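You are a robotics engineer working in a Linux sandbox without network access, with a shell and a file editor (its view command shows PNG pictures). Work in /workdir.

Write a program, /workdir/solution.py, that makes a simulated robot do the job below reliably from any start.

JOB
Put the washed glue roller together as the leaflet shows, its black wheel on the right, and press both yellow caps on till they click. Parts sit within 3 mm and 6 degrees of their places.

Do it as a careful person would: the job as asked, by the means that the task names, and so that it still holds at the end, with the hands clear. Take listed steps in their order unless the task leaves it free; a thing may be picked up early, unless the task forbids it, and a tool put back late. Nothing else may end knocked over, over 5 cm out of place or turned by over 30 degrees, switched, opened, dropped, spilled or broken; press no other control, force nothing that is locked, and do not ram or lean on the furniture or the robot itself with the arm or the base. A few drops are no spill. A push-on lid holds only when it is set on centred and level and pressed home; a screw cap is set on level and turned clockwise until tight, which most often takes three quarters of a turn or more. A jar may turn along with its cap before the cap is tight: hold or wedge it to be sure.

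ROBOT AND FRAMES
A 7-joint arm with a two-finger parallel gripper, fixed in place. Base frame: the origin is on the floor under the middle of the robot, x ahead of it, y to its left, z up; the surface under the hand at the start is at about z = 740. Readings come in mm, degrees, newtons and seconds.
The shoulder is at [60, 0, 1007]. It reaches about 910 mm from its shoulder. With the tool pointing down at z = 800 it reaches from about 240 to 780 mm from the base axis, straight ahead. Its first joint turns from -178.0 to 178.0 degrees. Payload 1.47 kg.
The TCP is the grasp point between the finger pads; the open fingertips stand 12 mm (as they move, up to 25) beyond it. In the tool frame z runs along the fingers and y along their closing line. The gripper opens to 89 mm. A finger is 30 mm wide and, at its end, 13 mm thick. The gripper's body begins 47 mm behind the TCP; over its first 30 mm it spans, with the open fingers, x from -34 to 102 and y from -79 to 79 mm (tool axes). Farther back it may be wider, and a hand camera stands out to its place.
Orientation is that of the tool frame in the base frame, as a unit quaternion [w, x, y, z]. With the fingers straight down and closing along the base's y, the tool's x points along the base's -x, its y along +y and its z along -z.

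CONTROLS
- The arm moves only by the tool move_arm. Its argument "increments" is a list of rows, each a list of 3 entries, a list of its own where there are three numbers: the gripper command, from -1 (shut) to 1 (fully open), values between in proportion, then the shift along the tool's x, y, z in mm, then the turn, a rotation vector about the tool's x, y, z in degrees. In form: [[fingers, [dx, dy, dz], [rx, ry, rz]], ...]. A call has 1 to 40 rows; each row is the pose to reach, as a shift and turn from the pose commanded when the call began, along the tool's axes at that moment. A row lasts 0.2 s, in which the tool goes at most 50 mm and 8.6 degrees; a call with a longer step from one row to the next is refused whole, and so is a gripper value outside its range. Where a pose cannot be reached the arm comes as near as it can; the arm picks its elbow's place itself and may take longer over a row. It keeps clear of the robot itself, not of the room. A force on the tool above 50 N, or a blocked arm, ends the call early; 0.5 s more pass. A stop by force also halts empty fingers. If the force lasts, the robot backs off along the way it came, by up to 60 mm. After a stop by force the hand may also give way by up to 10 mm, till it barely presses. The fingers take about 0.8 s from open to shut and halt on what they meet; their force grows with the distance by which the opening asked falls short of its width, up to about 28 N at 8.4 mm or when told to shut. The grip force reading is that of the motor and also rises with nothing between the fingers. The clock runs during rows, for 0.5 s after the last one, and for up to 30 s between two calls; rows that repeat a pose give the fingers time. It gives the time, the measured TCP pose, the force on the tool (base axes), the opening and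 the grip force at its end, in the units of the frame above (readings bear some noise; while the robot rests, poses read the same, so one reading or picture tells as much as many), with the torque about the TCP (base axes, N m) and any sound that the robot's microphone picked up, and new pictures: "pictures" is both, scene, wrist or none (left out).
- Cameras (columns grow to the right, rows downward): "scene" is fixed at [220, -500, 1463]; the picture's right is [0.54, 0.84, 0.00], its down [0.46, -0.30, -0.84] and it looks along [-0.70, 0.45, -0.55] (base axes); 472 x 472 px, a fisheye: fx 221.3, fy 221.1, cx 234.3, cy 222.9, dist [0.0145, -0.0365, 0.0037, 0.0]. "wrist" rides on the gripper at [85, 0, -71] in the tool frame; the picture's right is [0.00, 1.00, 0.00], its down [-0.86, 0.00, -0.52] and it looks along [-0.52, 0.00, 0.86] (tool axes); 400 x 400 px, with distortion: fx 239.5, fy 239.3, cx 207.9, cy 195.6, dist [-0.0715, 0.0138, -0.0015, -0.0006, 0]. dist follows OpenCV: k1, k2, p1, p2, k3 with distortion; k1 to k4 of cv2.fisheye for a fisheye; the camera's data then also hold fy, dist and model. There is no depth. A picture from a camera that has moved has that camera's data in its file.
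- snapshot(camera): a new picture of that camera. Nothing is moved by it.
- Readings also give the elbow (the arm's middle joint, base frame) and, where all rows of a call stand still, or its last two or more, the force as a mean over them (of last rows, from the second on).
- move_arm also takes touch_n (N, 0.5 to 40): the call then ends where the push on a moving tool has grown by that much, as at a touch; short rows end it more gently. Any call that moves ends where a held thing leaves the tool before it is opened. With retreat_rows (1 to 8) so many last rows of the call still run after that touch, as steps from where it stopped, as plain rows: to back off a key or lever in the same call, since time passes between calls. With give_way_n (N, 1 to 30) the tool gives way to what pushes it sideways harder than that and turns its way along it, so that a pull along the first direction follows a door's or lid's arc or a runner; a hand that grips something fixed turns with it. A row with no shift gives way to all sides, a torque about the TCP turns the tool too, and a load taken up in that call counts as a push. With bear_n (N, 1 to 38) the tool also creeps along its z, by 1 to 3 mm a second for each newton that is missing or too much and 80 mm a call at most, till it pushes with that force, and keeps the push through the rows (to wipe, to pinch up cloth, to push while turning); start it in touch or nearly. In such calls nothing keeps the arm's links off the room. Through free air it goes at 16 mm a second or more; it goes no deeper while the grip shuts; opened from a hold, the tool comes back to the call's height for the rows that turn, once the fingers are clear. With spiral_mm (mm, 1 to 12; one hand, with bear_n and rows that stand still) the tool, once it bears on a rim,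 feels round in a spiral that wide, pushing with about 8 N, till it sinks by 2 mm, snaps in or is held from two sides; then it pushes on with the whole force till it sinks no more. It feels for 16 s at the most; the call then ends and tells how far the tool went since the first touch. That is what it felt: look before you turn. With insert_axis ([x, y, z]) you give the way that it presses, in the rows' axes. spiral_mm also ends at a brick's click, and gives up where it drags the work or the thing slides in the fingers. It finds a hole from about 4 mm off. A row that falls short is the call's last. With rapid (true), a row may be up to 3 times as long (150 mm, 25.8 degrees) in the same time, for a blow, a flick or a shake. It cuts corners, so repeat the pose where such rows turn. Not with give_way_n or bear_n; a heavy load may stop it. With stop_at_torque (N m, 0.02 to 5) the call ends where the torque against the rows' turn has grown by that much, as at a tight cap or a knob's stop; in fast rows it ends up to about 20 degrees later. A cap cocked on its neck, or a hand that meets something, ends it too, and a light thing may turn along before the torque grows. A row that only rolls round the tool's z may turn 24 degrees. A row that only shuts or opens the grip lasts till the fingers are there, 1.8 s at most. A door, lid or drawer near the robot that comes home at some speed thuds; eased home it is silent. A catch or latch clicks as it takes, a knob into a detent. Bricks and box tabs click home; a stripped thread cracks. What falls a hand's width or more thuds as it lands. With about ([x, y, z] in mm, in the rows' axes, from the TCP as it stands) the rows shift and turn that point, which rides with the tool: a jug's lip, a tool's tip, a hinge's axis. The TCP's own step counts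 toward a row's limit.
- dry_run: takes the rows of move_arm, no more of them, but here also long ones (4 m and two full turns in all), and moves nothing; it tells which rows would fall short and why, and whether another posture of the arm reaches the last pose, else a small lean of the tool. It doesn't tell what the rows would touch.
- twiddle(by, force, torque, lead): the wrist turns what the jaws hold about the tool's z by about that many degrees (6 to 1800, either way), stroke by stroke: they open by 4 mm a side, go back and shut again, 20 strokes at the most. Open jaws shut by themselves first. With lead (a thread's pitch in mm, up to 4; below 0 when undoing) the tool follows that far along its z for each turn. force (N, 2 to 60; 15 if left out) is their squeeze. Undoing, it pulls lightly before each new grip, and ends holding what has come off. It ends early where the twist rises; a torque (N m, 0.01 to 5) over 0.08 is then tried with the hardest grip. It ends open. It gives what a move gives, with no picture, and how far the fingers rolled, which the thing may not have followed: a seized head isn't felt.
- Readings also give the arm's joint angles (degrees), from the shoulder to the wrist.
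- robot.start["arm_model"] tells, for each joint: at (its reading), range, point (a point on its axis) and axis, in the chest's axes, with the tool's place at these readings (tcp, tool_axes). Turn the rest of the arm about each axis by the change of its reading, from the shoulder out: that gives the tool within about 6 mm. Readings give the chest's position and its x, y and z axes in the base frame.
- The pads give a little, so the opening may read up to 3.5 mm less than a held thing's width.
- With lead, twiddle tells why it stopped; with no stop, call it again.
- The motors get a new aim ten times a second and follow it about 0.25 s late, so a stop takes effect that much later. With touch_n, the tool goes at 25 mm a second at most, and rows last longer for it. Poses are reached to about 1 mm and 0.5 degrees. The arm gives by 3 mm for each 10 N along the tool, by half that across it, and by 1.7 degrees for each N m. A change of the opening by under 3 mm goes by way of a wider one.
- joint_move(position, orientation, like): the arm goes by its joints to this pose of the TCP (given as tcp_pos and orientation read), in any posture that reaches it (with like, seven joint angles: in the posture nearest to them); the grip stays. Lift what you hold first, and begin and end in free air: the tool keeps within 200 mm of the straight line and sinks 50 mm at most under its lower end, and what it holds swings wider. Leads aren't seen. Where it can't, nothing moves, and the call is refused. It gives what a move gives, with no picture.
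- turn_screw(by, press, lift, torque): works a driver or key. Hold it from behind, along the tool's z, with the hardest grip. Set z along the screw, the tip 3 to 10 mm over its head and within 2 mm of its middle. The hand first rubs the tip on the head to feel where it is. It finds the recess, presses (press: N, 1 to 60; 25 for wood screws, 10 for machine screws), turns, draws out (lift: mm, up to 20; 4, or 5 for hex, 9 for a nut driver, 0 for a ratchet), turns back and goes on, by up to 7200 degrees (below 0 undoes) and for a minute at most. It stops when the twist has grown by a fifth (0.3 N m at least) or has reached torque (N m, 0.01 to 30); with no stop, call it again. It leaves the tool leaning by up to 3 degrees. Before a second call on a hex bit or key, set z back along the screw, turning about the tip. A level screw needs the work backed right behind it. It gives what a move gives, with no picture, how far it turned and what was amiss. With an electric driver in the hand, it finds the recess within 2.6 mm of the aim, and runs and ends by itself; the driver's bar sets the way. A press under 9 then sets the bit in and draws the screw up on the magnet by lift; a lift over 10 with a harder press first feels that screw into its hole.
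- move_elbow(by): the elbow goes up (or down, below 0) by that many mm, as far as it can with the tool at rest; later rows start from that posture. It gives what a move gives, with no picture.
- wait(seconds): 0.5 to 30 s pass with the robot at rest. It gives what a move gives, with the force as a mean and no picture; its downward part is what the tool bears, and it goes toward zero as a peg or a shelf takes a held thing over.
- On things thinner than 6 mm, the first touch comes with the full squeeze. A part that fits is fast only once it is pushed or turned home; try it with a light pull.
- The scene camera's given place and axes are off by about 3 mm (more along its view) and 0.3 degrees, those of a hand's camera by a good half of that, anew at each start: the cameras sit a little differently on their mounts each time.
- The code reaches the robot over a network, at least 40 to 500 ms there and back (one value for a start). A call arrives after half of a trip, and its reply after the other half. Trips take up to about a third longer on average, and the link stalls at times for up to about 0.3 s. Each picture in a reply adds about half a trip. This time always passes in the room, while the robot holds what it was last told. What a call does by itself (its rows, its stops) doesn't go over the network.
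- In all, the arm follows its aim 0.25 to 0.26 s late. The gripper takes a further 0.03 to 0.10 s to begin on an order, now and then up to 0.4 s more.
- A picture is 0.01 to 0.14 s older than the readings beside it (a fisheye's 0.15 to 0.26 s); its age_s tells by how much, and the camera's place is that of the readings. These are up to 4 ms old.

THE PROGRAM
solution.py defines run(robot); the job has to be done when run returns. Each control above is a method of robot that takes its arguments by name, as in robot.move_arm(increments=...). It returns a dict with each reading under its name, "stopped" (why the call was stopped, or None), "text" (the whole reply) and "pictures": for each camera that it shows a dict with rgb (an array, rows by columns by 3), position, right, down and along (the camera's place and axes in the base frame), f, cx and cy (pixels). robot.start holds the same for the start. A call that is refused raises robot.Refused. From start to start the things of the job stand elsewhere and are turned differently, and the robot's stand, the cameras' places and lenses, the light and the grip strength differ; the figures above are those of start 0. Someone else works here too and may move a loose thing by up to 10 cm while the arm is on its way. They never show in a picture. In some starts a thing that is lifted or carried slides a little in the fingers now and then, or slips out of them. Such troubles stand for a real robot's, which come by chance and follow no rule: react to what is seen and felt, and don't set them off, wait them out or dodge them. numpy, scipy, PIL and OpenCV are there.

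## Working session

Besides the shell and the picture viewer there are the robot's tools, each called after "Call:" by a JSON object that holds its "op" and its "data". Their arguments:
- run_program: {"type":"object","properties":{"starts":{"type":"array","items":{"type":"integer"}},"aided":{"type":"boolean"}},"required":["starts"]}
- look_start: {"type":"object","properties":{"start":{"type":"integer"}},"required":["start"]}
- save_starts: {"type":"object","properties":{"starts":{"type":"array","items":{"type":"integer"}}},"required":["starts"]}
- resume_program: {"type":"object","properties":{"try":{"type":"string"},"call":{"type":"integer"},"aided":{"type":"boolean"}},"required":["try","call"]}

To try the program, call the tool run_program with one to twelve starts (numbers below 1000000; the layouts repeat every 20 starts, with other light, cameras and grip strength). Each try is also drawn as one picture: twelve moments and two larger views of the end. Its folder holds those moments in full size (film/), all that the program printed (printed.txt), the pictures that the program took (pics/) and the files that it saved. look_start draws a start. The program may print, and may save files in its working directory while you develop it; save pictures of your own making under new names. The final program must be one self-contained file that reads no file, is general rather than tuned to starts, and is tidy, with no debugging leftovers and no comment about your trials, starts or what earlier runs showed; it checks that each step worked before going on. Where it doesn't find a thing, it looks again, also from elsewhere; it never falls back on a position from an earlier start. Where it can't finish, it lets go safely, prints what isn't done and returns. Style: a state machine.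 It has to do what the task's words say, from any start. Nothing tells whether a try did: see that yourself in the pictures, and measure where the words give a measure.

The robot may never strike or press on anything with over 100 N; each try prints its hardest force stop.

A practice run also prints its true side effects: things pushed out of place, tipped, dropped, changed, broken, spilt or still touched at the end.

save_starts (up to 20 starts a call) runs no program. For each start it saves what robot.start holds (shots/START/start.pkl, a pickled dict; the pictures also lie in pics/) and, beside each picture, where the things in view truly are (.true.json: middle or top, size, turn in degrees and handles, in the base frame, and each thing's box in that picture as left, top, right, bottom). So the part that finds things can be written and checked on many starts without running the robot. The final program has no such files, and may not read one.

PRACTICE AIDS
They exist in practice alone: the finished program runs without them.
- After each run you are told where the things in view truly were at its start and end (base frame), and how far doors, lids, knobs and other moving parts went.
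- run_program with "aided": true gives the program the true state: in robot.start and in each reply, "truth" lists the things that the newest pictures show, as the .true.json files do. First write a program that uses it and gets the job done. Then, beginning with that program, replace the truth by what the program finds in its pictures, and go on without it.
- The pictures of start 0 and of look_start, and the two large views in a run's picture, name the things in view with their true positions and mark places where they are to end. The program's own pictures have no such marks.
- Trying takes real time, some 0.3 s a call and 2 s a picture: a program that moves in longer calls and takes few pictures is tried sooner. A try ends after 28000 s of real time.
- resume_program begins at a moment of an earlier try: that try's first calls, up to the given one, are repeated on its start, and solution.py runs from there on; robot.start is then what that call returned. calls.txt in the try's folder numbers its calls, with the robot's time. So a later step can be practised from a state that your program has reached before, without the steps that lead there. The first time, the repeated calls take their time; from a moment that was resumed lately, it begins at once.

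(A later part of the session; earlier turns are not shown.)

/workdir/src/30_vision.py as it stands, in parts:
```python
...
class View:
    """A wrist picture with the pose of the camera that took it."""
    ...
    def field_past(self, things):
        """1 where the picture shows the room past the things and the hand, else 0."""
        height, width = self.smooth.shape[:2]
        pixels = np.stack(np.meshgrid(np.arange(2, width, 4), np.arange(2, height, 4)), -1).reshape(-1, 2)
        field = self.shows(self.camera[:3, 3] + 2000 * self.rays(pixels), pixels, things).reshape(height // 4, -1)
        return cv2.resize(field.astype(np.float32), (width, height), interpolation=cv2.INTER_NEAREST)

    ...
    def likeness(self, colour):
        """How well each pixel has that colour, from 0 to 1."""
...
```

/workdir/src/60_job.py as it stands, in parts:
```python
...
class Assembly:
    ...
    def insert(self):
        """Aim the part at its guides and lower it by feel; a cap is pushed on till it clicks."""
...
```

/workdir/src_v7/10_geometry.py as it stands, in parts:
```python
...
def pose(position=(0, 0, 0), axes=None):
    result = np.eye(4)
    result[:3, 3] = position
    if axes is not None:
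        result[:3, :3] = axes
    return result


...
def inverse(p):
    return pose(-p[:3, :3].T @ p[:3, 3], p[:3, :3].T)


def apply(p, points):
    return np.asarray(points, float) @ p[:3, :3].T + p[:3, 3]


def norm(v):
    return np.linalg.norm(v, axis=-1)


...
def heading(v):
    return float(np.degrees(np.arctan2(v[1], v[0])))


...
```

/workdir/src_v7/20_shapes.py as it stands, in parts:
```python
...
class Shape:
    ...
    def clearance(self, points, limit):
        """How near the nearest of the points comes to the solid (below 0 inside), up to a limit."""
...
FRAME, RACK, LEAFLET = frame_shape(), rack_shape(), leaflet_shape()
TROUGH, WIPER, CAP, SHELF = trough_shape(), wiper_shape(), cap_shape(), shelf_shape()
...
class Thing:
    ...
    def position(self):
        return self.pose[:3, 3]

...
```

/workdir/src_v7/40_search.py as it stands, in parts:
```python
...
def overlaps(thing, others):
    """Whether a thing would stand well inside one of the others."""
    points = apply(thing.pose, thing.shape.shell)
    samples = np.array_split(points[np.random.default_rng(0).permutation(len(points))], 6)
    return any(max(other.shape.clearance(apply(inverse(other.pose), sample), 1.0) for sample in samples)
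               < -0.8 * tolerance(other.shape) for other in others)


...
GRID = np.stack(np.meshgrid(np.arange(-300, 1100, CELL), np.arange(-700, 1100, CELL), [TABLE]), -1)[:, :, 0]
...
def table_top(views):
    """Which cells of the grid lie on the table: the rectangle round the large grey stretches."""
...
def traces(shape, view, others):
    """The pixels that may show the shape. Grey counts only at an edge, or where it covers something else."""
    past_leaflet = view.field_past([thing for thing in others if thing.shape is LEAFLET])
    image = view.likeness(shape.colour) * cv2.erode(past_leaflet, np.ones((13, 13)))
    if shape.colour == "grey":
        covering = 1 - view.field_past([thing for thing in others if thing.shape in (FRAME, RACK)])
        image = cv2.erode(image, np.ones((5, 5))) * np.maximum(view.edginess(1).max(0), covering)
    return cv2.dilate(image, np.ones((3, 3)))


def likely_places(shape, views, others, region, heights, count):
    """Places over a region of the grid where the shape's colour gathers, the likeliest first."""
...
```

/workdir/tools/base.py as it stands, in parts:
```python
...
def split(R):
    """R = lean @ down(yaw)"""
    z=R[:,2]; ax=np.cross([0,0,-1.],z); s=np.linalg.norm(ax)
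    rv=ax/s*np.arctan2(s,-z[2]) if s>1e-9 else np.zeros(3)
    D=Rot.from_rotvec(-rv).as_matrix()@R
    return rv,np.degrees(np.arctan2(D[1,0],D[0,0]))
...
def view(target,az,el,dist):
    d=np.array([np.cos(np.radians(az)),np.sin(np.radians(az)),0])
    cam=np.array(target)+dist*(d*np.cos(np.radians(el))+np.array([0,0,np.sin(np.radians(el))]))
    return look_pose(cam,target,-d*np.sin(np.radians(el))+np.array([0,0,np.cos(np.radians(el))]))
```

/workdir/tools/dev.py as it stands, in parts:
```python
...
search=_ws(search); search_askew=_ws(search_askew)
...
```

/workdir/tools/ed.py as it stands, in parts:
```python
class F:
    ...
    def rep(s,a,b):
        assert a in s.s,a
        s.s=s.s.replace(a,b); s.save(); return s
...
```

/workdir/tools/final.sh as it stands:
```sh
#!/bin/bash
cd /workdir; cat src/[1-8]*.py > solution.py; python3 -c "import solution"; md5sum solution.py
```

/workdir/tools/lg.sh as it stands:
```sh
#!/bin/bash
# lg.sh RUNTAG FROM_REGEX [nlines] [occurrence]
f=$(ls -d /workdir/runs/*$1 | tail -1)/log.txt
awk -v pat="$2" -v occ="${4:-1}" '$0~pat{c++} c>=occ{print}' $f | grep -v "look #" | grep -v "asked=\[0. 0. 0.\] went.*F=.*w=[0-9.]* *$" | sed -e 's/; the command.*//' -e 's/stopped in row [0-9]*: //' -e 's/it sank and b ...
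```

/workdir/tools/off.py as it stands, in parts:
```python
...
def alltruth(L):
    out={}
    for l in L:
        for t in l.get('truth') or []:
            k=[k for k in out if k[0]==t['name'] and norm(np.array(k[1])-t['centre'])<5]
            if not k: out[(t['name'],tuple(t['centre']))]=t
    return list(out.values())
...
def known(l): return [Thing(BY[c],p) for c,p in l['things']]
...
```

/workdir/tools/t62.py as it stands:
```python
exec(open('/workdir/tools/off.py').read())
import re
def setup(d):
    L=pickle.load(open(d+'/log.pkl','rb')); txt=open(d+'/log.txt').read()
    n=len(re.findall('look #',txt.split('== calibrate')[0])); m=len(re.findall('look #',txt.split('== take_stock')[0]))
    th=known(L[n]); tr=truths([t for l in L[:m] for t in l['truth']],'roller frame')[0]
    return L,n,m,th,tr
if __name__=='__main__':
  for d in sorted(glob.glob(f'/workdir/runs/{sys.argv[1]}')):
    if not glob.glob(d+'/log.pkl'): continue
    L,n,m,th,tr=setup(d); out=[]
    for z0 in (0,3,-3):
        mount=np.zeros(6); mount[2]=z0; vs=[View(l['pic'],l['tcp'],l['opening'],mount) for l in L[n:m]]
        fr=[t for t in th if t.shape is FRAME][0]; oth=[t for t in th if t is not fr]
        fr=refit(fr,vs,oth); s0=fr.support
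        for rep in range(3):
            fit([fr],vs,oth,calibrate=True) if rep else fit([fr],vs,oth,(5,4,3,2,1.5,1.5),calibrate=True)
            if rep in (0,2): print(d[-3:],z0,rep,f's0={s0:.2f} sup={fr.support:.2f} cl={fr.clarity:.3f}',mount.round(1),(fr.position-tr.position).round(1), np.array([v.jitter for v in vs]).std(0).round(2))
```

```bash
cd /workdir; export OMP_NUM_THREADS=1 OPENBLAS_NUM_THREADS=1; cat > tools/t65.py <<'EOF'
exec(open('/workdir/tools/t62.py').read().split("if __name__")[0])
d='/workdir/runs/037_start171'
L,n,m,th,tr=setup(d)
mount=L[m]['mount']; vs=[View(l['pic'],l['tcp'],l['opening'],mount) for l in L[:n]]
th=known(L[m])
for t in th: print(t.shape.colour,t.position.round(1),t.pose[2,:3].round(2), round(heading(t.pose[:3,0])))
print([ (t['centre'],t['yaw']) for t in alltruth(L[:m]) if t['name']=='bearing cap'])
caps=[t for t in th if t.shape is CAP]
print('overlap',overlaps(caps[1],[caps[0]]), CAP.clearance(apply(inverse(caps[0].pose)@caps[1].pose,CAP.shell),1.0))
table=table_top(vs); fr=[t for t in th if t.shape is FRAME][0]
oth=[t for t in th if t.shape not in (CAP,SHELF,TROUGH)]
region=table&(norm((GRID-fr.position)[...,:2])<550)
for others in (oth,oth+caps[:1]):
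    h=apply(CAP.rests[0],CAP.patches)[:,2].mean()
    pl=likely_places(CAP,vs,others,region,[h,h+14],6); print(np.array(pl))
    p=search(CAP,vs,others,region,CAP.rests[:1]); print(p.position,p.credit,p.support,p.crosswise,p.seen)
EOF
python3 tools/t65.py; grep -n "take_stock" -A12 runs/037_start171/log.txt | head -30; grep -n "brass" runs/037_start171/log.txt | head -5; tools/lg.sh 037_start171 'insert .brass' 40 1
```

```text
red [349.8 435.3 739.9] [-0.  0.  1.] 41
oak [540.3 270.7 740.1] [-0.  0.  1.] -46
white [546.4 514.9 740.1] [ 0.   -0.5   0.87] -40
blue [593.1 322.5 774.1] [-0.  0.  1.] -46
brass [483.2 214.6 778.1] [-0.  0.  1.] -46
black [540.3 270.7 774.1] [-0.  0.  1.] -46
yellow [384.1 737.  749.8] [ 0. -0.  1.] 59
yellow [384.2 738.2 749.8] [-0. -0.  1.] 59
beech [238.  670.  744.7] [0. 0. 1.] 65
grey [177.2 545.4 754. ] [-0. -0.  1.] 120
[([384.0, 738.0, 750.0], -120.0), ([315.0, 557.0, 750.0], -127.0)]
overlap False -2.0332784062577214
[[384.   734.   752.35]
 [312.   560.   752.35]
 [372.   716.   766.35]
 [372.   752.   752.35]
 [324.   542.   766.35]
 [396.   716.   766.35]]
[384.04 736.99 749.76] 0.8142054264621834 0.8842975206575029 0.8644820632012438 242
[[384.   728.   766.35]
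 [312.   560.   752.35]
 [324.   542.   766.35]
 [366.   740.   766.35]
 [294.   548.   766.35]
 [366.   716.   766.35]]
[383.94 736.22 749.77] 0.5683830579749299 0.7750670265210985 0.7531697972720054 135
22:== take_stock [trough] t=46.3 cpu=7 mem=276
23-    search white -> [546.4 514.9 740.1] up=[ 0.   -0.5   0.87] sup=0.84 cr=0.64 cl=0.65 x=0.58 1s
24-    search white -> [1005.7  171.6  740. ] up=[-0.   -0.5   0.87] sup=0.45 cr=0.13 cl=0.18 x=0.26 1s
25-    search oak -> [540.3 270.7 740.1] up=[-0.  0.  1.] sup=0.80 cr=0.72 cl=0.43 x=0.84 2s
26-    search yellow -> [384.1 737.  749.8] up=[ 0. -0.  1.] sup=0.87 cr=0.80 cl=0.53 x=0.86 0s
27-    search yellow -> [384.2 738.2 749.8] up=[-0. -0.  1.] sup=0.79 cr=0.56 cl=0.59 x=0.76 0s
28-    search beech -> [238.  670.  744.7] up=[0. 0. 1.] sup=0.89 cr=0.87 cl=0.58 x=0.87 1s
29-    search grey -> [177.2 545.4 754. ] up=[-0. -0.  1.] sup=0.70 cr=0.66 cl=0.35 x=0.74 3s
30-== locate [trough] t=46.3 cpu=15 mem=276
31-  look #9
32-  look #10
33-    inspect #10 [177.2 544.5 754. ] up=[-0. -0.  1.] sup=0.96 cr=0.90 cl=0.48 x=0.97 TRUE ([177.0, 544.0, 754.0], 0)
34-== choose_grasp [trough] t=65.3 cpu=15 mem=276
100:    fit brass [25, 23, 26, 24] moved=[-0.  -0.9 -0.2 -0.   0.   0.3] sup=0.90/653 cr=0.52 cl=0.38 x=0.82
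137:== locate [brass roller] t=208.6 cpu=27 mem=355
141:== choose_grasp [brass roller] t=218.9 cpu=28 mem=355
144:== pick [brass roller] t=218.9 cpu=33 mem=355
147:    fit brass [36] moved=[ 0.2 -1.  -0.3 -0.  -0.   0.1] sup=0.73/234 cr=0.57 cl=0.33 x=0.67
== insert [brass roller] t=253.2 cpu=33 mem=355
 hand #39 [0.6 -0.3 1.9 -0. -0.2 0.2] sup=0.66 cl=0.26
 fit red [39] moved=[0.4 -0.2 -0. 0. -0. 0.] sup=0.80/191 cr=0.70 cl=0.46 x=0.74
 mv t=256.5 {touch_n: 8} asked=[0.8 0.9 -31.7] went=[0.6 1.8 -32.2] F=[1.0, 0.1, -3.2] w=39.2 lift=57.7 
 hand #40 [0.6 -0.3 2.2 -0. -0.4 0.1] sup=0.74 cl=0.30
 fit red [40] moved=[-0.3 -0.6 -0.5 0. 0. 0.1] sup=0.74/231 cr=0.64 cl=0.40 x=0.81
 mv t=258.6 {touch_n: 8} asked=[0.1 -0.9 -0.9] went=[-2.8 0. -0.2] F=[0.6, -0.8, -2.9] w=39.2 lift=57.8 
 hand #41 [0.5 -0.3 2.1 -0. -0.5 0.1] sup=0.69 cl=0.29
 fit red [41] moved=[-0.2 0.1 -0.2 0. 0. 0.1] sup=0.79/232 cr=0.69 cl=0.41 x=0.84
 mv t=261.2 {touch_n: 3} asked=[0. 0. -12.] went=[2.9 -2.3 -4.5] F=[0.4, 0.5, -3.2] w=39.2 lift=53.4 TOUCH
 mv t=262.8 {touch_n: 8} asked=[-2.9 2.3 4.5] went=[-4.1 5.1 7.2] F=[-0.2, 0.0, -4.0] w=39.2 lift=60.4 
 mv t=264.7 {touch_n: 5, give_way_n: 2} asked=[0. 0. -12.] went=[-0.3 -0.8 -5.2] F=[0.5, -0.2, -2.4] w=39.2 lift=55.4 TOUCH
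 mv t=266.0 {touch_n: 8} asked=[2.7 -0.9 2.5] went=[4.5 -2. 1.5] F=[0.0, 1.0, -3.2] w=39.2 lift=56.9 
 mv t=268.3 {touch_n: 5, give_way_n: 2} asked=[0. 0. -12.] went=[-0.4 0.3 -6.1] F=[0.4, -0.5, -3.2] w=39.2 lift=50.4 TOUCH
 mv t=269.7 {touch_n: 8} asked=[-3.8 -1.4 7.1] went=[-4.8 -0.1 8.2] F=[0.6, -1.0, -4.0] w=39.2 lift=58.6 
 mv t=271.8 {touch_n: 5, give_way_n: 2} asked=[0. 0. -12.] went=[1.7 1.4 -5.1] F=[1.6, 0.1, -2.3] w=39.2 lift=53.9 TOUCH
 mv t=273.1 {touch_n: 8} asked=[-0.4 -0.6 4.] went=[-0.3 -1.6 7.2] F=[-1.1, 0.3, -3.8] w=39.2 lift=61.0 
 mv t=275.2 {touch_n: 5, give_way_n: 2} asked=[0. 0. -12.] went=[0.6 1. -8.] F=[0.6, 0.6, -2.7] w=39.2 lift=53.1 TOUCH
 mv t=276.8 {touch_n: 8} asked=[1.1 -2. 4.8] went=[0.3 -1.5 6.3] F=[-0.5, 0.3, -2.8] w=39.2 lift=59.1 
 mv t=279.2 {touch_n: 5, give_way_n: 2} asked=[0. 0. -12.] went=[1.7 -0.5 -7.1] F=[0.6, 1.0, -2.1] w=39.2 lift=52.3 TOUCH
 mv t=280.7 {touch_n: 8} asked=[0.5 3. 5.6] went=[1.3 3.2 5.1] F=[0.1, 0.4, -4.2] w=39.2 lift=57.3 
 mv t=282.7 {touch_n: 5, give_way_n: 2} asked=[0. 0. -12.] went=[-1. -1.8 -5.4] F=[-0.2, -0.2, -2.7] w=39.2 lift=51.8 TOUCH
 mv t=284.1 {touch_n: 8} asked=[-4.4 -2.4 5.9] went=[-4.4 -1.7 6.7] F=[-0.2, 0.0, -4.1] w=39.2 lift=58.5 
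 mv t=286.2 {touch_n: 5, give_way_n: 2} asked=[0. 0. -12.] went=[1.3 -0.1 -5.3] F=[0.3, -0.6, -2.4] w=39.2 lift=53.5 TOUCH
!! Trouble(it did not go in)
== recover [brass roller] t=286.2 cpu=34 mem=355
 mv t=288.9 {give_way_n: 3, touch_n: 20} asked=[0. 0. 36.5] went=[0.5 -0.6 37.1] F=[-0.7, 0.0, -3.5] w=39.2 lift=90.4 
== carry [brass roller] t=288.9 cpu=34 mem=355
== insert [brass roller] t=291.5 cpu=34 mem=355
 hand #42 [0.6 -0.3 2.6 0. 0.6 0.1] sup=0.68 cl=0.26
 fit red [42] moved=[1. 0.2 0. 0. -0. 0.] sup=0.79/192 cr=0.69 cl=0.45 x=0.67
 mv t=294.6 {touch_n: 8} asked=[0.3 -0.9 -30.2] went=[0.3 -2. -29.1] F=[0.3, -0.2, -3.6] w=39.2 lift=59.7 
 hand #43 [0.6 -0.3 2.8 0. 0.7 0.1] sup=0.73 cl=0.28
 fit red [43] moved=[0.4 -1.1 -0.2 0. -0. 0.] sup=0.75/225 cr=0.65 cl=0.39 x=0.85
 mv t=298.3 {touch_n: 3} asked=[0. 0. -12.] went=[-1. 1.2 -12.8] F=[-0.3, -0.6, -3.0] w=39.2 lift=47.2 
 mv t=300.7 {touch_n: 6, give_way_n: 2} asked=[0. 0. -20.2] went=[1.8 -0.9 -20.1] F=[-0.3, 0.0, -3.1] w=39.2 lift=27.1 
 mv t=305.6 {give_way_n: 3, touch_n: 20} asked=[0. 0. 53.1] went=[-2.1 -0.1 52.7] F=[-0.2, 0.4, 0.1] w=44.9 
== check [brass roller] t=305.6 cpu=35 mem=355
 fit red [44, 45] moved=[-0.4 -0.1 -0.1 0. 0. 0.] sup=0.89/1055 cr=0.87 cl=0.46 x=0.85
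 fit brass [44, 45] moved=[0.1 0.2 -0.7 0. 0.2 -0.2] sup=0.71/371 cr=0.57 cl=0.29 x=0.54
```

```bash
cd /workdir; export OMP_NUM_THREADS=1 OPENBLAS_NUM_THREADS=1; cp -r src src_v8; cat > /tmp/e.py <<'EOF'
import sys; sys.path.insert(0,'/workdir/tools')
from ed import F
f=F('src/40_search.py')
f.rep('''    """Whether a thing would stand well inside one of the others."""
    points''','''    """Whether a thing would stand well inside one of the others, or is one of them seen again."""
    if any(other.shape is thing.shape and norm(other.position - thing.position) < 14 for other in others):
        return True
    points''')
f.rep('''    """The pixels that may show the shape. Grey counts only at an edge, or where it covers something else."""
    past_leaflet = view.field_past([thing for thing in others if thing.shape is LEAFLET])
    image = view.likeness(shape.colour) * cv2.erode(past_leaflet, np.ones((13, 13)))
''','''    """The pixels that may show the shape. Grey counts only at an edge, or where it covers something else."""
    unexplained = view.field_past([thing for thing in others if thing.shape in (LEAFLET, shape)])
    image = view.likeness(shape.colour) * cv2.erode(unexplained, np.ones((13, 13)))
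''')
EOF
cat tools/ed.py; python3 /tmp/e.py; diff src_v8/40_search.py src/40_search.py; python3 tools/t65.py | tail -9
```

```text
class F:
    def __init__(s,p): s.p='/workdir/'+p; s.s=open(s.p).read()
    def rep(s,a,b):
        assert a in s.s,a
        s.s=s.s.replace(a,b); s.save(); return s
    def save(s): open(s.p,'w').write(s.s)
    def method(s,name,new,ind='    '):
        import re
        a=s.s.index(f'\n{ind}def {name}(')+1
        m=re.search(r'\n\n+(?=%s\S)'%(' {0,4}' if ind else ''),s.s[a:]); b=a+m.start() if m else len(s.s.rstrip('\n'))
        s.s=s.s[:a]+new.strip('\n')+s.s[b:]; s.save(); return s
106c106,108
<     """Whether a thing would stand well inside one of the others."""
---
>     """Whether a thing would stand well inside one of the others, or is one of them seen again."""
>     if any(other.shape is thing.shape and norm(other.position - thing.position) < 14 for other in others):
>         return True
156,157c158,159
<     past_leaflet = view.field_past([thing for thing in others if thing.shape is LEAFLET])
<     image = view.likeness(shape.colour) * cv2.erode(past_leaflet, np.ones((13, 13)))
---
>     unexplained = view.field_past([thing for thing in others if thing.shape in (LEAFLET, shape)])
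>     image = view.likeness(shape.colour) * cv2.erode(unexplained, np.ones((13, 13)))
 [396.   716.   766.35]]
[384.04 736.99 749.76] 0.8142054264621834 0.8842975206575029 0.8644820632012438 242
[[312.   560.   752.35]
 [324.   542.   766.35]
 [294.   548.   766.35]
 [336.   560.   752.35]
 [432.   254.   766.35]
 [294.   572.   766.35]]
[315.17 556.46 749.75] 0.6781280292866221 0.8332181286393643 0.780354606399179 362
```

```bash
cd /workdir; export OMP_NUM_THREADS=1 OPENBLAS_NUM_THREADS=1; cat > tools/t66.py <<'EOF'
exec(open('/workdir/tools/t62.py').read().split("if __name__")[0])
NAME={'grey':'glue trough','blue':'glue wiper','brass':'brass roller','black':'rubber roller','yellow':'bearing cap','beech':'feed shelf'}
ds=[d for d in sorted(glob.glob('/workdir/runs/03[1-7]*')) if glob.glob(d+'/log.pkl')]
for d in ds[int(sys.argv[1])::2]:
    try: L,n,m,th,tr=setup(d)
    except Exception as e: print(d,'skip',e); continue
    mount=L[m]['mount']; vs=[View(l['pic'],l['tcp'],l['opening'],mount) for l in L[:n]]
    th=known(L[m]); T=alltruth(L[:m])
    table=table_top(vs); fr=[t for t in th if t.shape is FRAME][0]
    oth=[t for t in th if t.shape not in (CAP,SHELF,TROUGH)]
    region=table&(norm((GRID-fr.position)[...,:2])<550)
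    out=[]; used=set()
    for k in range(2):
        p=search(CAP,vs,oth,region,CAP.rests[:1])
        if p is None: out.append('None'); continue
        c=[t['centre'] for t in T if t['name']=='bearing cap']; e=norm(np.array(c)-p.position)
        out.append(f'{e.min():.1f}/cr{p.credit:.2f}'+' DUP'*(e.argmin() in used)+' BAD'*(e.min()>6)); used.add(e.argmin()); oth=oth+[p]
    print(d[-12:],out,f'gap {norm(np.array(c[0])-c[-1]):.0f}',flush=True)
EOF
(python3 tools/t66.py 0 > out/t66_0.txt 2>&1 &  python3 tools/t66.py 1 > out/t66_1.txt 2>&1; wait); cat out/t66_0.txt out/t66_1.txt | sort | cut -c1-100
```

```text
                                                                             ~~~~~~^^~~~~~~~~~~
                                                                             ~~~~~~^^~~~~~~~~~~
    out.append(f'{e.min():.1f}/cr{p.credit:.2f}'+' DUP'*(e.argmin() in used)+' BAD'*(e.min()>6)); us
    out.append(f'{e.min():.1f}/cr{p.credit:.2f}'+' DUP'*(e.argmin() in used)+' BAD'*(e.min()>6)); us
  File "/workdir/tools/t66.py", line 17, in <module>
  File "/workdir/tools/t66.py", line 17, in <module>
Traceback (most recent call last):
Traceback (most recent call last):
TypeError: can't multiply sequence by non-int of type 'numpy.bool'
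TypeError: can't multiply sequence by non-int of type 'numpy.bool'
```

```bash
cd /workdir; export OMP_NUM_THREADS=1 OPENBLAS_NUM_THREADS=1; sed -i "s/' BAD'\*(e.min()>6)/' BAD'*int(e.min()>6)/" tools/t66.py; (python3 tools/t66.py 0 > out/t66_0.txt 2>&1 &  python3 tools/t66.py 1 > out/t66_1.txt 2>&1; wait); cat out/t66_0.txt out/t66_1.txt | sort | cut -c1-100
```

```text
/031_start81 ['1.1/cr0.67', '1.0/cr0.61'] gap 74
031_start101 ['0.8/cr0.68', '0.5/cr0.74'] gap 74
031_start141 ['1.2/cr0.69', '1.3/cr0.59'] gap 74
031_start161 ['0.7/cr0.73', '0.6/cr0.69'] gap 74
031_start181 ['1.5/cr0.57', '0.7/cr0.70'] gap 74
031_start221 ['0.8/cr0.72', '0.4/cr0.65'] gap 74
032_start141 ['1.2/cr0.72', '2.0/cr0.58'] gap 74
032_start151 ['1.2/cr0.85', '1.4/cr0.65'] gap 194
032_start221 ['0.7/cr0.73', '0.5/cr0.64'] gap 74
032_start231 ['0.8/cr0.83', '1.1/cr0.65'] gap 194
033_start141 ['1.2/cr0.64', '1.2/cr0.70'] gap 74
034_start140 ['0.9/cr0.76', '0.9/cr0.75'] gap 84
034_start142 ['0.7/cr0.69', '0.5/cr0.77'] gap 127
034_start143 ['0.8/cr0.64', '1.1/cr0.67'] gap 159
034_start144 ['1.1/cr0.62', '1.3/cr0.61'] gap 83
034_start145 ['1.6/cr0.61', '2.0/cr0.81'] gap 79
034_start146 ['0.3/cr0.68', '0.8/cr0.80'] gap 257
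034_start147 ['2.2/cr0.60', '1.5/cr0.70'] gap 69
034_start148 ['0.9/cr0.72', '1.3/cr0.70'] gap 213
034_start149 ['0.7/cr0.73', '0.8/cr0.59'] gap 168
034_start150 ['1.5/cr0.85', '0.9/cr0.72'] gap 207
035_start149 ['1.3/cr0.76', '1.1/cr0.63'] gap 168
036_start153 ['1.3/cr0.67', '0.9/cr0.75'] gap 217
036_start154 ['0.6/cr0.74', '1.0/cr0.73'] gap 93
036_start155 ['0.4/cr0.67', '1.1/cr0.87'] gap 172
036_start156 ['0.5/cr0.61', '0.5/cr0.72'] gap 56
036_start157 ['1.3/cr0.60', '1.4/cr0.53'] gap 54
036_start158 ['2.5/cr0.68', '2.1/cr0.76'] gap 131
036_start159 ['1.1/cr0.63', '1.5/cr0.70'] gap 51
036_start160 ['1.0/cr0.72', '0.9/cr0.76'] gap 84
036_start162 ['0.8/cr0.73', '1.1/cr0.64'] gap 127
036_start163 ['1.1/cr0.61', '0.4/cr0.64'] gap 159
036_start164 ['1.0/cr0.63', '0.7/cr0.65'] gap 83
037_start152 ['1.5/cr0.68', '1.6/cr0.55'] gap 192
037_start158 ['0.9/cr0.68', '0.8/cr0.78'] gap 131
037_start165 ['1.8/cr0.60', '0.5/cr0.56'] gap 79
037_start166 ['0.4/cr0.80', '0.3/cr0.59'] gap 257
037_start167 ['1.5/cr0.70', '0.9/cr0.68'] gap 69
037_start168 ['1.2/cr0.70', '1.5/cr0.75'] gap 213
037_start169 ['0.4/cr0.71', '1.2/cr0.54'] gap 168
037_start170 ['1.8/cr0.79', '0.8/cr0.70'] gap 207
037_start171 ['1.0/cr0.81', '0.6/cr0.68'] gap 194
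037_start172 ['0.6/cr0.64', '1.5/cr0.66'] gap 192
037_start173 ['2.4/cr0.70', '1.3/cr0.71'] gap 217
037_start174 ['0.7/cr0.71', '0.6/cr0.79'] gap 93
```

```bash
cd /workdir; awk 'length>120' src/*.py; tools/final.sh; cp solution.py out/final_b.py; wc -l solution.py; grep -n "truth\|pickle\|open(" solution.py
```

```text
0828bdc7016d24ff628cf962f019c97c  solution.py
1889 solution.py
```

Call:
{"op": "run_program", "data": {"starts": [241,251,240,242,243,244,245,246,247,248], "aided": false}}

```text
start 241: the program ran to its end; ended at 668 s after 386 calls; force stops 0; side effects: none; picture: runs/038_start241/film.png
truly, at the start (base frame, mm): roller frame middle [416.0, 96.0, 793.0], turned -80.0 degrees; glue trough middle [335.0, 295.0, 754.0], turned -117.0 degrees; glue wiper middle [458.0, -143.0, 765.0], turned -79.0 degrees; brass roller middle [344.0, -149.0, 778.0], turned -90.0 degrees; rubber roller middle [424.0, -140.0, 774.0], turned -90.0 degrees; feed shelf middle [433.0, 305.0, 745.0], turned -90.0 degrees; bearing cap middle [492.0, 397.0, 750.0], turned 66.0 degrees; bearing cap middle [517.0, 327.0, 750.0], turned 44.0 degrees; roller leaflet middle [664.0, 200.0, 873.0], turned -93.0 degrees
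truly, at the end (base frame, mm): roller frame middle [416.0, 96.0, 793.0], turned -80.0 degrees; glue trough middle [429.0, 98.0, 766.0], turned 101.0 degrees; glue wiper middle [454.0, 104.0, 814.0], turned -80.0 degrees; brass roller middle [431.0, 90.0, 796.0], turned -80.0 degrees; rubber roller middle [429.0, 98.0, 828.0], turned 100.0 degrees; feed shelf middle [375.0, 88.0, 811.0], turned 100.0 degrees; bearing cap middle [442.0, 28.0, 849.0], turned 101.0 degrees; bearing cap middle [416.0, 169.0, 849.0], turned 100.0 degrees; roller leaflet middle [670.0, 198.0, 873.0], turned -92.0 degrees
wiper: the fingers did not close on it
wiper: the hand met something on its way
wiper: it slipped out of the fingers
wiper: it slipped out of the fingers
wiper: it slipped out of the fingers
left cap: it slipped out of the fingers
The glue roller is put together.

start 251: the program ran to its end; ended at 664 s after 330 calls; force stops 0; side effects: none; picture: runs/038_start251/film.png
truly, at the start (base frame, mm): roller frame middle [359.0, 425.0, 793.0], turned 41.0 degrees; glue trough middle [177.0, 544.0, 754.0], turned -61.0 degrees; glue wiper middle [578.0, 308.0, 774.0], turned -48.0 degrees; brass roller middle [490.0, 208.0, 778.0], turned -45.0 degrees; rubber roller middle [540.0, 271.0, 774.0], turned -45.0 degrees; feed shelf middle [238.0, 670.0, 745.0], turned -115.0 degrees; bearing cap middle [384.0, 738.0, 750.0], turned -120.0 degrees; bearing cap middle [315.0, 557.0, 750.0], turned -127.0 degrees
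truly, at the end (base frame, mm): roller frame middle [359.0, 425.0, 793.0], turned 41.0 degrees; glue trough middle [350.0, 435.0, 766.0], turned -139.0 degrees; glue wiper middle [334.0, 454.0, 814.0], turned 41.0 degrees; brass roller middle [357.0, 442.0, 796.0], turned 41.0 degrees; rubber roller middle [349.0, 435.0, 828.0], turned 41.0 degrees; feed shelf middle [386.0, 393.0, 811.0], turned -139.0 degrees; bearing cap middle [404.0, 483.0, 849.0], turned -139.0 degrees; bearing cap middle [296.0, 388.0, 849.0], turned -139.0 degrees; roller leaflet middle [607.0, 590.0, 873.0], turned -40.0 degrees
trough: it is not where it was
brass roller: it slipped out of the fingers
shelf: it slipped out of the fingers
The glue roller is put together.

start 240: the program ran to its end; ended at 531 s after 274 calls; force stops 0; side effects: none; picture: runs/038_start240/film.png
truly, at the start (base frame, mm): roller frame middle [237.0, 458.0, 793.0], turned -79.0 degrees; glue trough middle [17.0, 522.0, 754.0], turned -16.0 degrees; glue wiper middle [451.0, 324.0, 774.0], turned -45.0 degrees; brass roller middle [348.0, 208.0, 778.0], turned -45.0 degrees; rubber roller middle [399.0, 271.0, 774.0], turned -45.0 degrees; feed shelf middle [104.0, 681.0, 745.0], turned 80.0 degrees; bearing cap middle [209.0, 727.0, 750.0], turned -132.0 degrees; bearing cap middle [219.0, 644.0, 750.0], turned 38.0 degrees; roller leaflet middle [485.0, 595.0, 873.0], turned -45.0 degrees
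truly, at the end (base frame, mm): roller frame middle [237.0, 458.0, 793.0], turned -79.0 degrees; glue trough middle [251.0, 461.0, 766.0], turned 101.0 degrees; glue wiper middle [275.0, 465.0, 814.0], turned -79.0 degrees; brass roller middle [253.0, 452.0, 796.0], turned -79.0 degrees; rubber roller middle [251.0, 460.0, 828.0], turned 101.0 degrees; feed shelf middle [104.0, 681.0, 745.0], turned 80.0 degrees; bearing cap middle [275.0, 703.0, 750.0], turned -32.0 degrees; bearing cap middle [219.0, 644.0, 750.0], turned 38.0 degrees; roller leaflet middle [485.0, 595.0, 873.0], turned -45.0 degrees
trough: it slipped out of the fingers
right cap: it slipped out of the fingers
right cap: the hand has no room to grip it
right cap: the hand has no room to grip it
right cap: the hand has no room to grip it
right cap: the hand has no room to grip it
right cap: the hand has no room to grip it
right cap: the hand has no room to grip it
right cap: the hand has no room to grip it
right cap: the hand has no room to grip it
right cap: the hand has no room to grip it
right cap: the hand has no room to grip it
right cap: the hand has no room to grip it
Not done: right cap, left cap, shelf

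start 242: the program ran to its end; ended at 460 s after 273 calls; force stops 0; side effects: none; picture: runs/038_start242/film.png
truly, at the start (base frame, mm): roller frame middle [355.0, 400.0, 793.0], turned 29.0 degrees; glue trough middle [175.0, 481.0, 754.0], turned -72.0 degrees; glue wiper middle [622.0, 286.0, 774.0], turned -53.0 degrees; brass roller middle [525.0, 173.0, 778.0], turned -45.0 degrees; rubber roller middle [575.0, 236.0, 774.0], turned -45.0 degrees; feed shelf middle [339.0, 627.0, 745.0], turned -38.0 degrees; bearing cap middle [267.0, 564.0, 750.0], turned 97.0 degrees; bearing cap middle [230.0, 686.0, 750.0], turned -158.0 degrees
truly, at the end (base frame, mm): roller frame middle [355.0, 400.0, 793.0], turned 29.0 degrees; glue trough middle [348.0, 412.0, 766.0], turned -152.0 degrees; glue wiper middle [336.0, 434.0, 814.0], turned 29.0 degrees; brass roller middle [356.0, 416.0, 796.0], turned 29.0 degrees; rubber roller middle [348.0, 412.0, 828.0], turned 29.0 degrees; feed shelf middle [376.0, 363.0, 811.0], turned -151.0 degrees; bearing cap middle [285.0, 378.0, 849.0], turned -152.0 degrees; bearing cap middle [412.0, 447.0, 849.0], turned -152.0 degrees
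left cap: it is not where it was
The glue roller is put together.

start 243: the program ran to its end; ended at 531 s after 271 calls; force stops 0; side effects: none; picture: runs/038_start243/film.png
truly, at the start (base frame, mm): roller frame middle [357.0, 379.0, 793.0], turned 147.0 degrees; glue trough middle [234.0, 505.0, 754.0], turned -137.0 degrees; glue wiper middle [593.0, 324.0, 774.0], turned -45.0 degrees; brass roller middle [490.0, 208.0, 778.0], turned -45.0 degrees; rubber roller middle [540.0, 271.0, 774.0], turned -45.0 degrees; feed shelf middle [484.0, 478.0, 745.0], turned -39.0 degrees; bearing cap middle [201.0, 598.0, 750.0], turned 2.0 degrees; bearing cap middle [353.0, 550.0, 750.0], turned 27.0 degrees; roller leaflet middle [570.0, 652.0, 873.0], turned -36.0 degrees
truly, at the end (base frame, mm): roller frame middle [357.0, 379.0, 793.0], turned 147.0 degrees; glue trough middle [350.0, 369.0, 766.0], turned 147.0 degrees; glue wiper middle [336.0, 348.0, 814.0], turned -33.0 degrees; brass roller middle [342.0, 373.0, 796.0], turned 147.0 degrees; rubber roller middle [349.0, 368.0, 828.0], turned 147.0 degrees; feed shelf middle [380.0, 415.0, 811.0], turned -33.0 degrees; bearing cap middle [289.0, 407.0, 849.0], turned -33.0 degrees; bearing cap middle [410.0, 329.0, 849.0], turned -33.0 degrees; roller leaflet middle [570.0, 652.0, 873.0], turned -36.0 degrees
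The glue roller is put together.

start 244: the program ran to its end; ended at 559 s after 270 calls; force stops 0; side effects: none; picture: runs/038_start244/film.png
truly, at the start (base frame, mm): roller frame middle [428.0, 67.0, 793.0], turned -83.0 degrees; glue trough middle [368.0, 325.0, 754.0], turned 163.0 degrees; glue wiper middle [498.0, -190.0, 774.0], turned -90.0 degrees; brass roller middle [344.0, -199.0, 778.0], turned -90.0 degrees; rubber roller middle [424.0, -190.0, 774.0], turned -90.0 degrees; feed shelf middle [512.0, 362.0, 745.0], turned -117.0 degrees; bearing cap middle [473.0, 265.0, 750.0], turned 29.0 degrees; bearing cap middle [539.0, 215.0, 750.0], turned 28.0 degrees; roller leaflet middle [705.0, 17.0, 873.0], turned -96.0 degrees
truly, at the end (base frame, mm): roller frame middle [428.0, 67.0, 793.0], turned -83.0 degrees; glue trough middle [441.0, 68.0, 766.0], turned 97.0 degrees; glue wiper middle [466.0, 71.0, 814.0], turned -83.0 degrees; brass roller middle [443.0, 60.0, 796.0], turned -83.0 degrees; rubber roller middle [442.0, 69.0, 828.0], turned -83.0 degrees; feed shelf middle [386.0, 62.0, 811.0], turned 98.0 degrees; bearing cap middle [432.0, 140.0, 849.0], turned -83.0 degrees; bearing cap middle [450.0, -3.0, 849.0], turned 97.0 degrees; roller leaflet middle [705.0, 17.0, 873.0], turned -96.0 degrees
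The glue roller is put together.

start 245: the program ran to its end; ended at 509 s after 295 calls; force stops 0; side effects: none; picture: runs/038_start245/film.png
truly, at the start (base frame, mm): roller frame middle [389.0, -26.0, 793.0], turned -97.0 degrees; glue trough middle [336.0, 273.0, 754.0], turned 69.0 degrees; glue wiper middle [498.0, -240.0, 774.0], turned -90.0 degrees; brass roller middle [344.0, -249.0, 778.0], turned -90.0 degrees; rubber roller middle [424.0, -240.0, 774.0], turned -90.0 degrees; feed shelf middle [507.0, 288.0, 745.0], turned -85.0 degrees; bearing cap middle [439.0, 217.0, 750.0], turned -69.0 degrees; bearing cap middle [467.0, 143.0, 750.0], turned -132.0 degrees; roller leaflet middle [686.0, 55.0, 873.0], turned -93.0 degrees
truly, at the end (base frame, mm): roller frame middle [389.0, -26.0, 793.0], turned -97.0 degrees; glue trough middle [401.0, -29.0, 766.0], turned -97.0 degrees; glue wiper middle [427.0, -31.0, 814.0], turned -97.0 degrees; brass roller middle [401.0, -37.0, 796.0], turned -97.0 degrees; rubber roller middle [402.0, -27.0, 828.0], turned -97.0 degrees; feed shelf middle [346.0, -21.0, 811.0], turned 83.0 degrees; bearing cap middle [393.0, -99.0, 849.0], turned -97.0 degrees; bearing cap middle [411.0, 44.0, 849.0], turned -97.0 degrees; roller leaflet middle [686.0, 55.0, 873.0], turned -93.0 degrees
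shelf: it is not where it was
The glue roller is put together.

start 246: the program ran to its end; ended at 503 s after 283 calls; force stops 0; side effects: none; picture: runs/038_start246/film.png
truly, at the start (base frame, mm): roller frame middle [522.0, 122.0, 793.0], turned -2.0 degrees; glue trough middle [471.0, 378.0, 754.0], turned -77.0 degrees; glue wiper middle [606.0, -87.0, 774.0], turned -92.0 degrees; brass roller middle [494.0, -99.0, 778.0], turned -90.0 degrees; rubber roller middle [574.0, -90.0, 774.0], turned -90.0 degrees; feed shelf middle [604.0, 416.0, 745.0], turned -102.0 degrees; bearing cap middle [755.0, 433.0, 750.0], turned -49.0 degrees; bearing cap middle [571.0, 254.0, 750.0], turned 128.0 degrees; letter w block middle [484.0, -409.0, 757.0], turned -88.0 degrees; letter o block middle [548.0, -409.0, 757.0], turned -90.0 degrees; metal spacer middle [612.0, -409.0, 755.0], turned -90.0 degrees; letter e block middle [484.0, -465.0, 757.0], turned -87.0 degrees; letter a block middle [548.0, -465.0, 757.0], turned -90.0 degrees; letter f block middle [612.0, -465.0, 757.0], turned -89.0 degrees; letter e block middle [484.0, -521.0, 757.0], turned -94.0 degrees
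truly, at the end (base frame, mm): roller frame middle [522.0, 122.0, 793.0], turned -2.0 degrees; glue trough middle [524.0, 136.0, 766.0], turned 178.0 degrees; glue wiper middle [524.0, 160.0, 814.0], turned -2.0 degrees; brass roller middle [532.0, 135.0, 796.0], turned -2.0 degrees; rubber roller middle [523.0, 136.0, 828.0], turned -2.0 degrees; feed shelf middle [521.0, 79.0, 811.0], turned 178.0 degrees; bearing cap middle [595.0, 133.0, 849.0], turned -3.0 degrees; bearing cap middle [451.0, 138.0, 849.0], turned 178.0 degrees; roller leaflet middle [858.0, 89.0, 873.0], turned -84.0 degrees
The glue roller is put together.

start 247: the program ran to its end; ended at 494 s after 303 calls; force stops 0; side effects: none; picture: runs/038_start247/film.png
truly, at the start (base frame, mm): roller frame middle [307.0, 409.0, 793.0], turned -31.0 degrees; glue trough middle [85.0, 459.0, 754.0], turned -67.0 degrees; glue wiper middle [522.0, 253.0, 774.0], turned -45.0 degrees; brass roller middle [419.0, 138.0, 778.0], turned -45.0 degrees; rubber roller middle [469.0, 201.0, 774.0], turned -45.0 degrees; feed shelf middle [145.0, 536.0, 745.0], turned -46.0 degrees; bearing cap middle [198.0, 643.0, 750.0], turned 154.0 degrees; bearing cap middle [231.0, 704.0, 750.0], turned -152.0 degrees
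truly, at the end (base frame, mm): roller frame middle [307.0, 409.0, 793.0], turned -31.0 degrees; glue trough middle [315.0, 421.0, 766.0], turned 149.0 degrees; glue wiper middle [326.0, 443.0, 814.0], turned -31.0 degrees; brass roller middle [322.0, 417.0, 796.0], turned -30.0 degrees; rubber roller middle [314.0, 421.0, 828.0], turned -30.0 degrees; feed shelf middle [286.0, 373.0, 811.0], turned 149.0 degrees; bearing cap middle [376.0, 385.0, 849.0], turned 149.0 degrees; bearing cap middle [252.0, 458.0, 849.0], turned -31.0 degrees; roller leaflet middle [534.0, 537.0, 873.0], turned -39.0 degrees
left cap: it is not where it was
The glue roller is put together.

start 248: the program ran to its end; ended at 501 s after 275 calls; force stops 0; side effects: none; picture: runs/038_start248/film.png
truly, at the start (base frame, mm): roller frame middle [278.0, 406.0, 793.0], turned -37.0 degrees; glue trough middle [33.0, 598.0, 754.0], turned 174.0 degrees; glue wiper middle [516.0, 314.0, 774.0], turned -58.0 degrees; brass roller middle [419.0, 208.0, 778.0], turned -45.0 degrees; rubber roller middle [469.0, 271.0, 774.0], turned -45.0 degrees; feed shelf middle [176.0, 533.0, 745.0], turned 34.0 degrees; bearing cap middle [127.0, 711.0, 750.0], turned -9.0 degrees; bearing cap middle [324.0, 629.0, 750.0], turned 56.0 degrees
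truly, at the end (base frame, mm): roller frame middle [278.0, 406.0, 793.0], turned -37.0 degrees; glue trough middle [286.0, 417.0, 766.0], turned 144.0 degrees; glue wiper middle [301.0, 436.0, 814.0], turned -37.0 degrees; brass roller middle [293.0, 411.0, 796.0], turned -37.0 degrees; rubber roller middle [285.0, 417.0, 828.0], turned -37.0 degrees; feed shelf middle [252.0, 371.0, 811.0], turned -37.0 degrees; bearing cap middle [343.0, 373.0, 849.0], turned -36.0 degrees; bearing cap middle [228.0, 460.0, 849.0], turned -37.0 degrees
The glue roller is put together.
```

View /workdir/runs/038_start240/film.png

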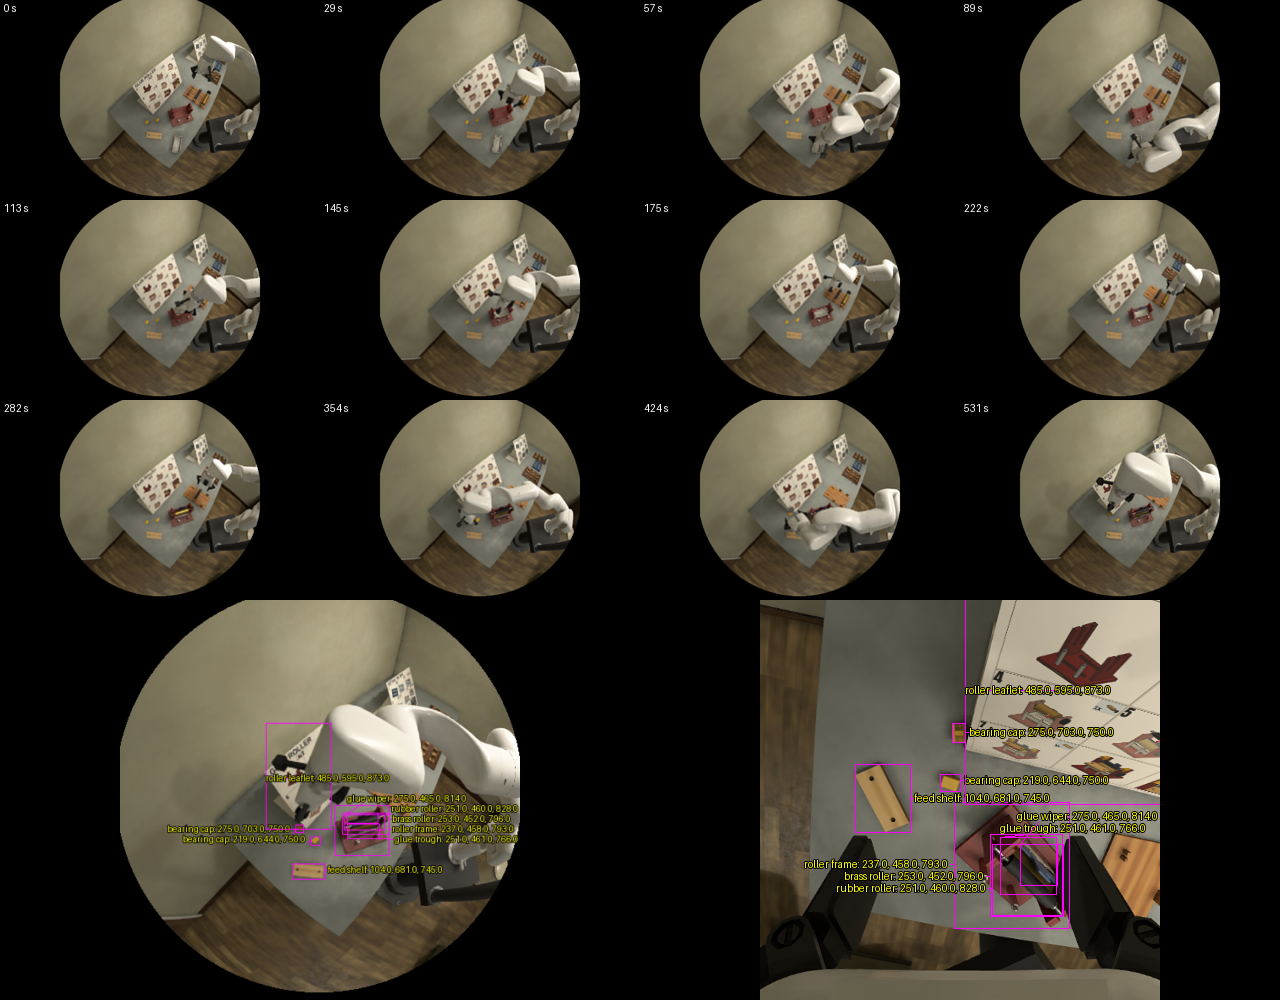

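```bash
cd /workdir; ls runs/038_start240 runs/038_start240/film; ls runs/038_start240/pics | tail -20; wc -l runs/038_start240/calls.txt; sed -n 170,215p runs/038_start240/calls.txt | cut -c1-200
```

```text
runs/038_start240:
calls.txt
film
film.png
pics
printed.txt
solution.py

runs/038_start240/film:
00_0s.png
01_29s.png
02_57s.png
03_89s.png
04_113s.png
05_145s.png
06_175s.png
07_222s.png
08_282s.png
09_354s.png
10_424s.png
11_531s.png
280_wrist.json
280_wrist.png
284_wrist.json
284_wrist.png
288_wrist.json
288_wrist.png
292_wrist.json
292_wrist.png
295_wrist.json
295_wrist.png
299_wrist.json
299_wrist.png
303_wrist.json
303_wrist.png
306_wrist.json
306_wrist.png
310_wrist.json
310_wrist.png
313_wrist.json
313_wrist.png
274 runs/038_start240/calls.txt
170 322.0 s move_arm
171 324.5 s move_arm
172 324.7 s snapshot
173 328.4 s move_arm
174 328.6 s snapshot
175 333.8 s move_arm
176 334.9 s move_arm
177 335.2 s snapshot
178 336.5 s move_arm
179 338.6 s move_arm
180 338.8 s snapshot
181 342.8 s move_arm
182 344.2 s move_arm
183 346.0 s move_arm
184 346.2 s snapshot
185 349.4 s move_arm
186 349.7 s snapshot
187 351.8 s move_arm
188 353.6 s move_arm
189 356.6 s move_arm
190 356.8 s snapshot
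191 358.6 s move_arm
192 360.8 s move_arm
193 363.0 s move_arm
194 366.9 s move_arm
195 368.0 s move_arm
196 368.3 s snapshot
197 371.8 s move_arm
198 372.1 s snapshot
199 374.6 s move_arm
200 377.8 s move_arm
201 379.0 s move_arm
202 379.4 s snapshot
203 380.6 s move_arm
204 383.0 s move_arm
205 383.4 s snapshot
206 391.4 s move_arm
207 392.5 s move_arm
208 392.8 s snapshot
209 394.3 s move_arm
210 396.5 s move_arm
211 397.8 s move_arm
212 398.1 s snapshot
213 407.1 s move_arm
214 408.2 s move_arm
215 408.4 s snapshot
```

```bash
cd /workdir; export OMP_NUM_THREADS=1 OPENBLAS_NUM_THREADS=1; python3 - <<'EOF'
import cv2,glob,numpy as np
fs=sorted(glob.glob('runs/038_start240/pics/*wrist.png'))
print(len(fs),fs[-30:])
sel=fs[-26:-14]
ims=[cv2.imread(f) for f in sel]
for im,f in zip(ims,sel): cv2.putText(im,f[-13:-10],(5,20),0,.7,(0,255,0),2)
cv2.imwrite('out/a.png',np.vstack([np.hstack(ims[i:i+4]) for i in (0,4,8)]))
EOF
ls shots | head -30; python3 -c "
import json;print(open('/workdir/start0/pics/000_scene.json').read()[:600])"
```

```text
86 ['runs/038_start240/pics/206_wrist.png', 'runs/038_start240/pics/210_wrist.png', 'runs/038_start240/pics/213_wrist.png', 'runs/038_start240/pics/217_wrist.png', 'runs/038_start240/pics/219_wrist.png', 'runs/038_start240/pics/224_wrist.png', 'runs/038_start240/pics/230_wrist.png', 'runs/038_start240/pics/232_wrist.png', 'runs/038_start240/pics/237_wrist.png', 'runs/038_start240/pics/240_wrist.png', 'runs/038_start240/pics/243_wrist.png', 'runs/038_start240/pics/248_wrist.png', 'runs/038_start240/pics/251_wrist.png', 'runs/038_start240/pics/255_wrist.png', 'runs/038_start240/pics/259_wrist.png', 'runs/038_start240/pics/262_wrist.png', 'runs/038_start240/pics/265_wrist.png', 'runs/038_start240/pics/269_wrist.png', 'runs/038_start240/pics/273_wrist.png',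 'runs/038_start240/pics/276_wrist.png', 'runs/038_start240/pics/280_wrist.png', 'runs/038_start240/pics/284_wrist.png', 'runs/038_start240/pics/288_wrist.png', 'runs/038_start240/pics/292_wrist.png', 'runs/038_start240/pics/295_wrist.png', 'runs/038_start240/pics/299_wrist.png', 'runs/038_start240/pics/303_wrist.png', 'runs/038_start240/pics/306_wrist.png', 'runs/038_start240/pics/310_wrist.png', 'runs/038_start240/pics/313_wrist.png']
0
1
10
11
12
13
14
15
16
17
18
19
2
3
4
5
6
7
8
9
{"position": [220.0, -500.0, 1463.0], "right": [0.5411, 0.841, 0.0], "down": [0.4605, -0.2963, -0.8367], "along": [-0.7037, 0.4527, -0.5476], "f": 221.3, "cx": 234.3, "cy": 222.9, "fy": 221.1, "dist": [0.0145, -0.0365, 0.0037, 0.0], "model": "fisheye", "age_s": 0.21}
```

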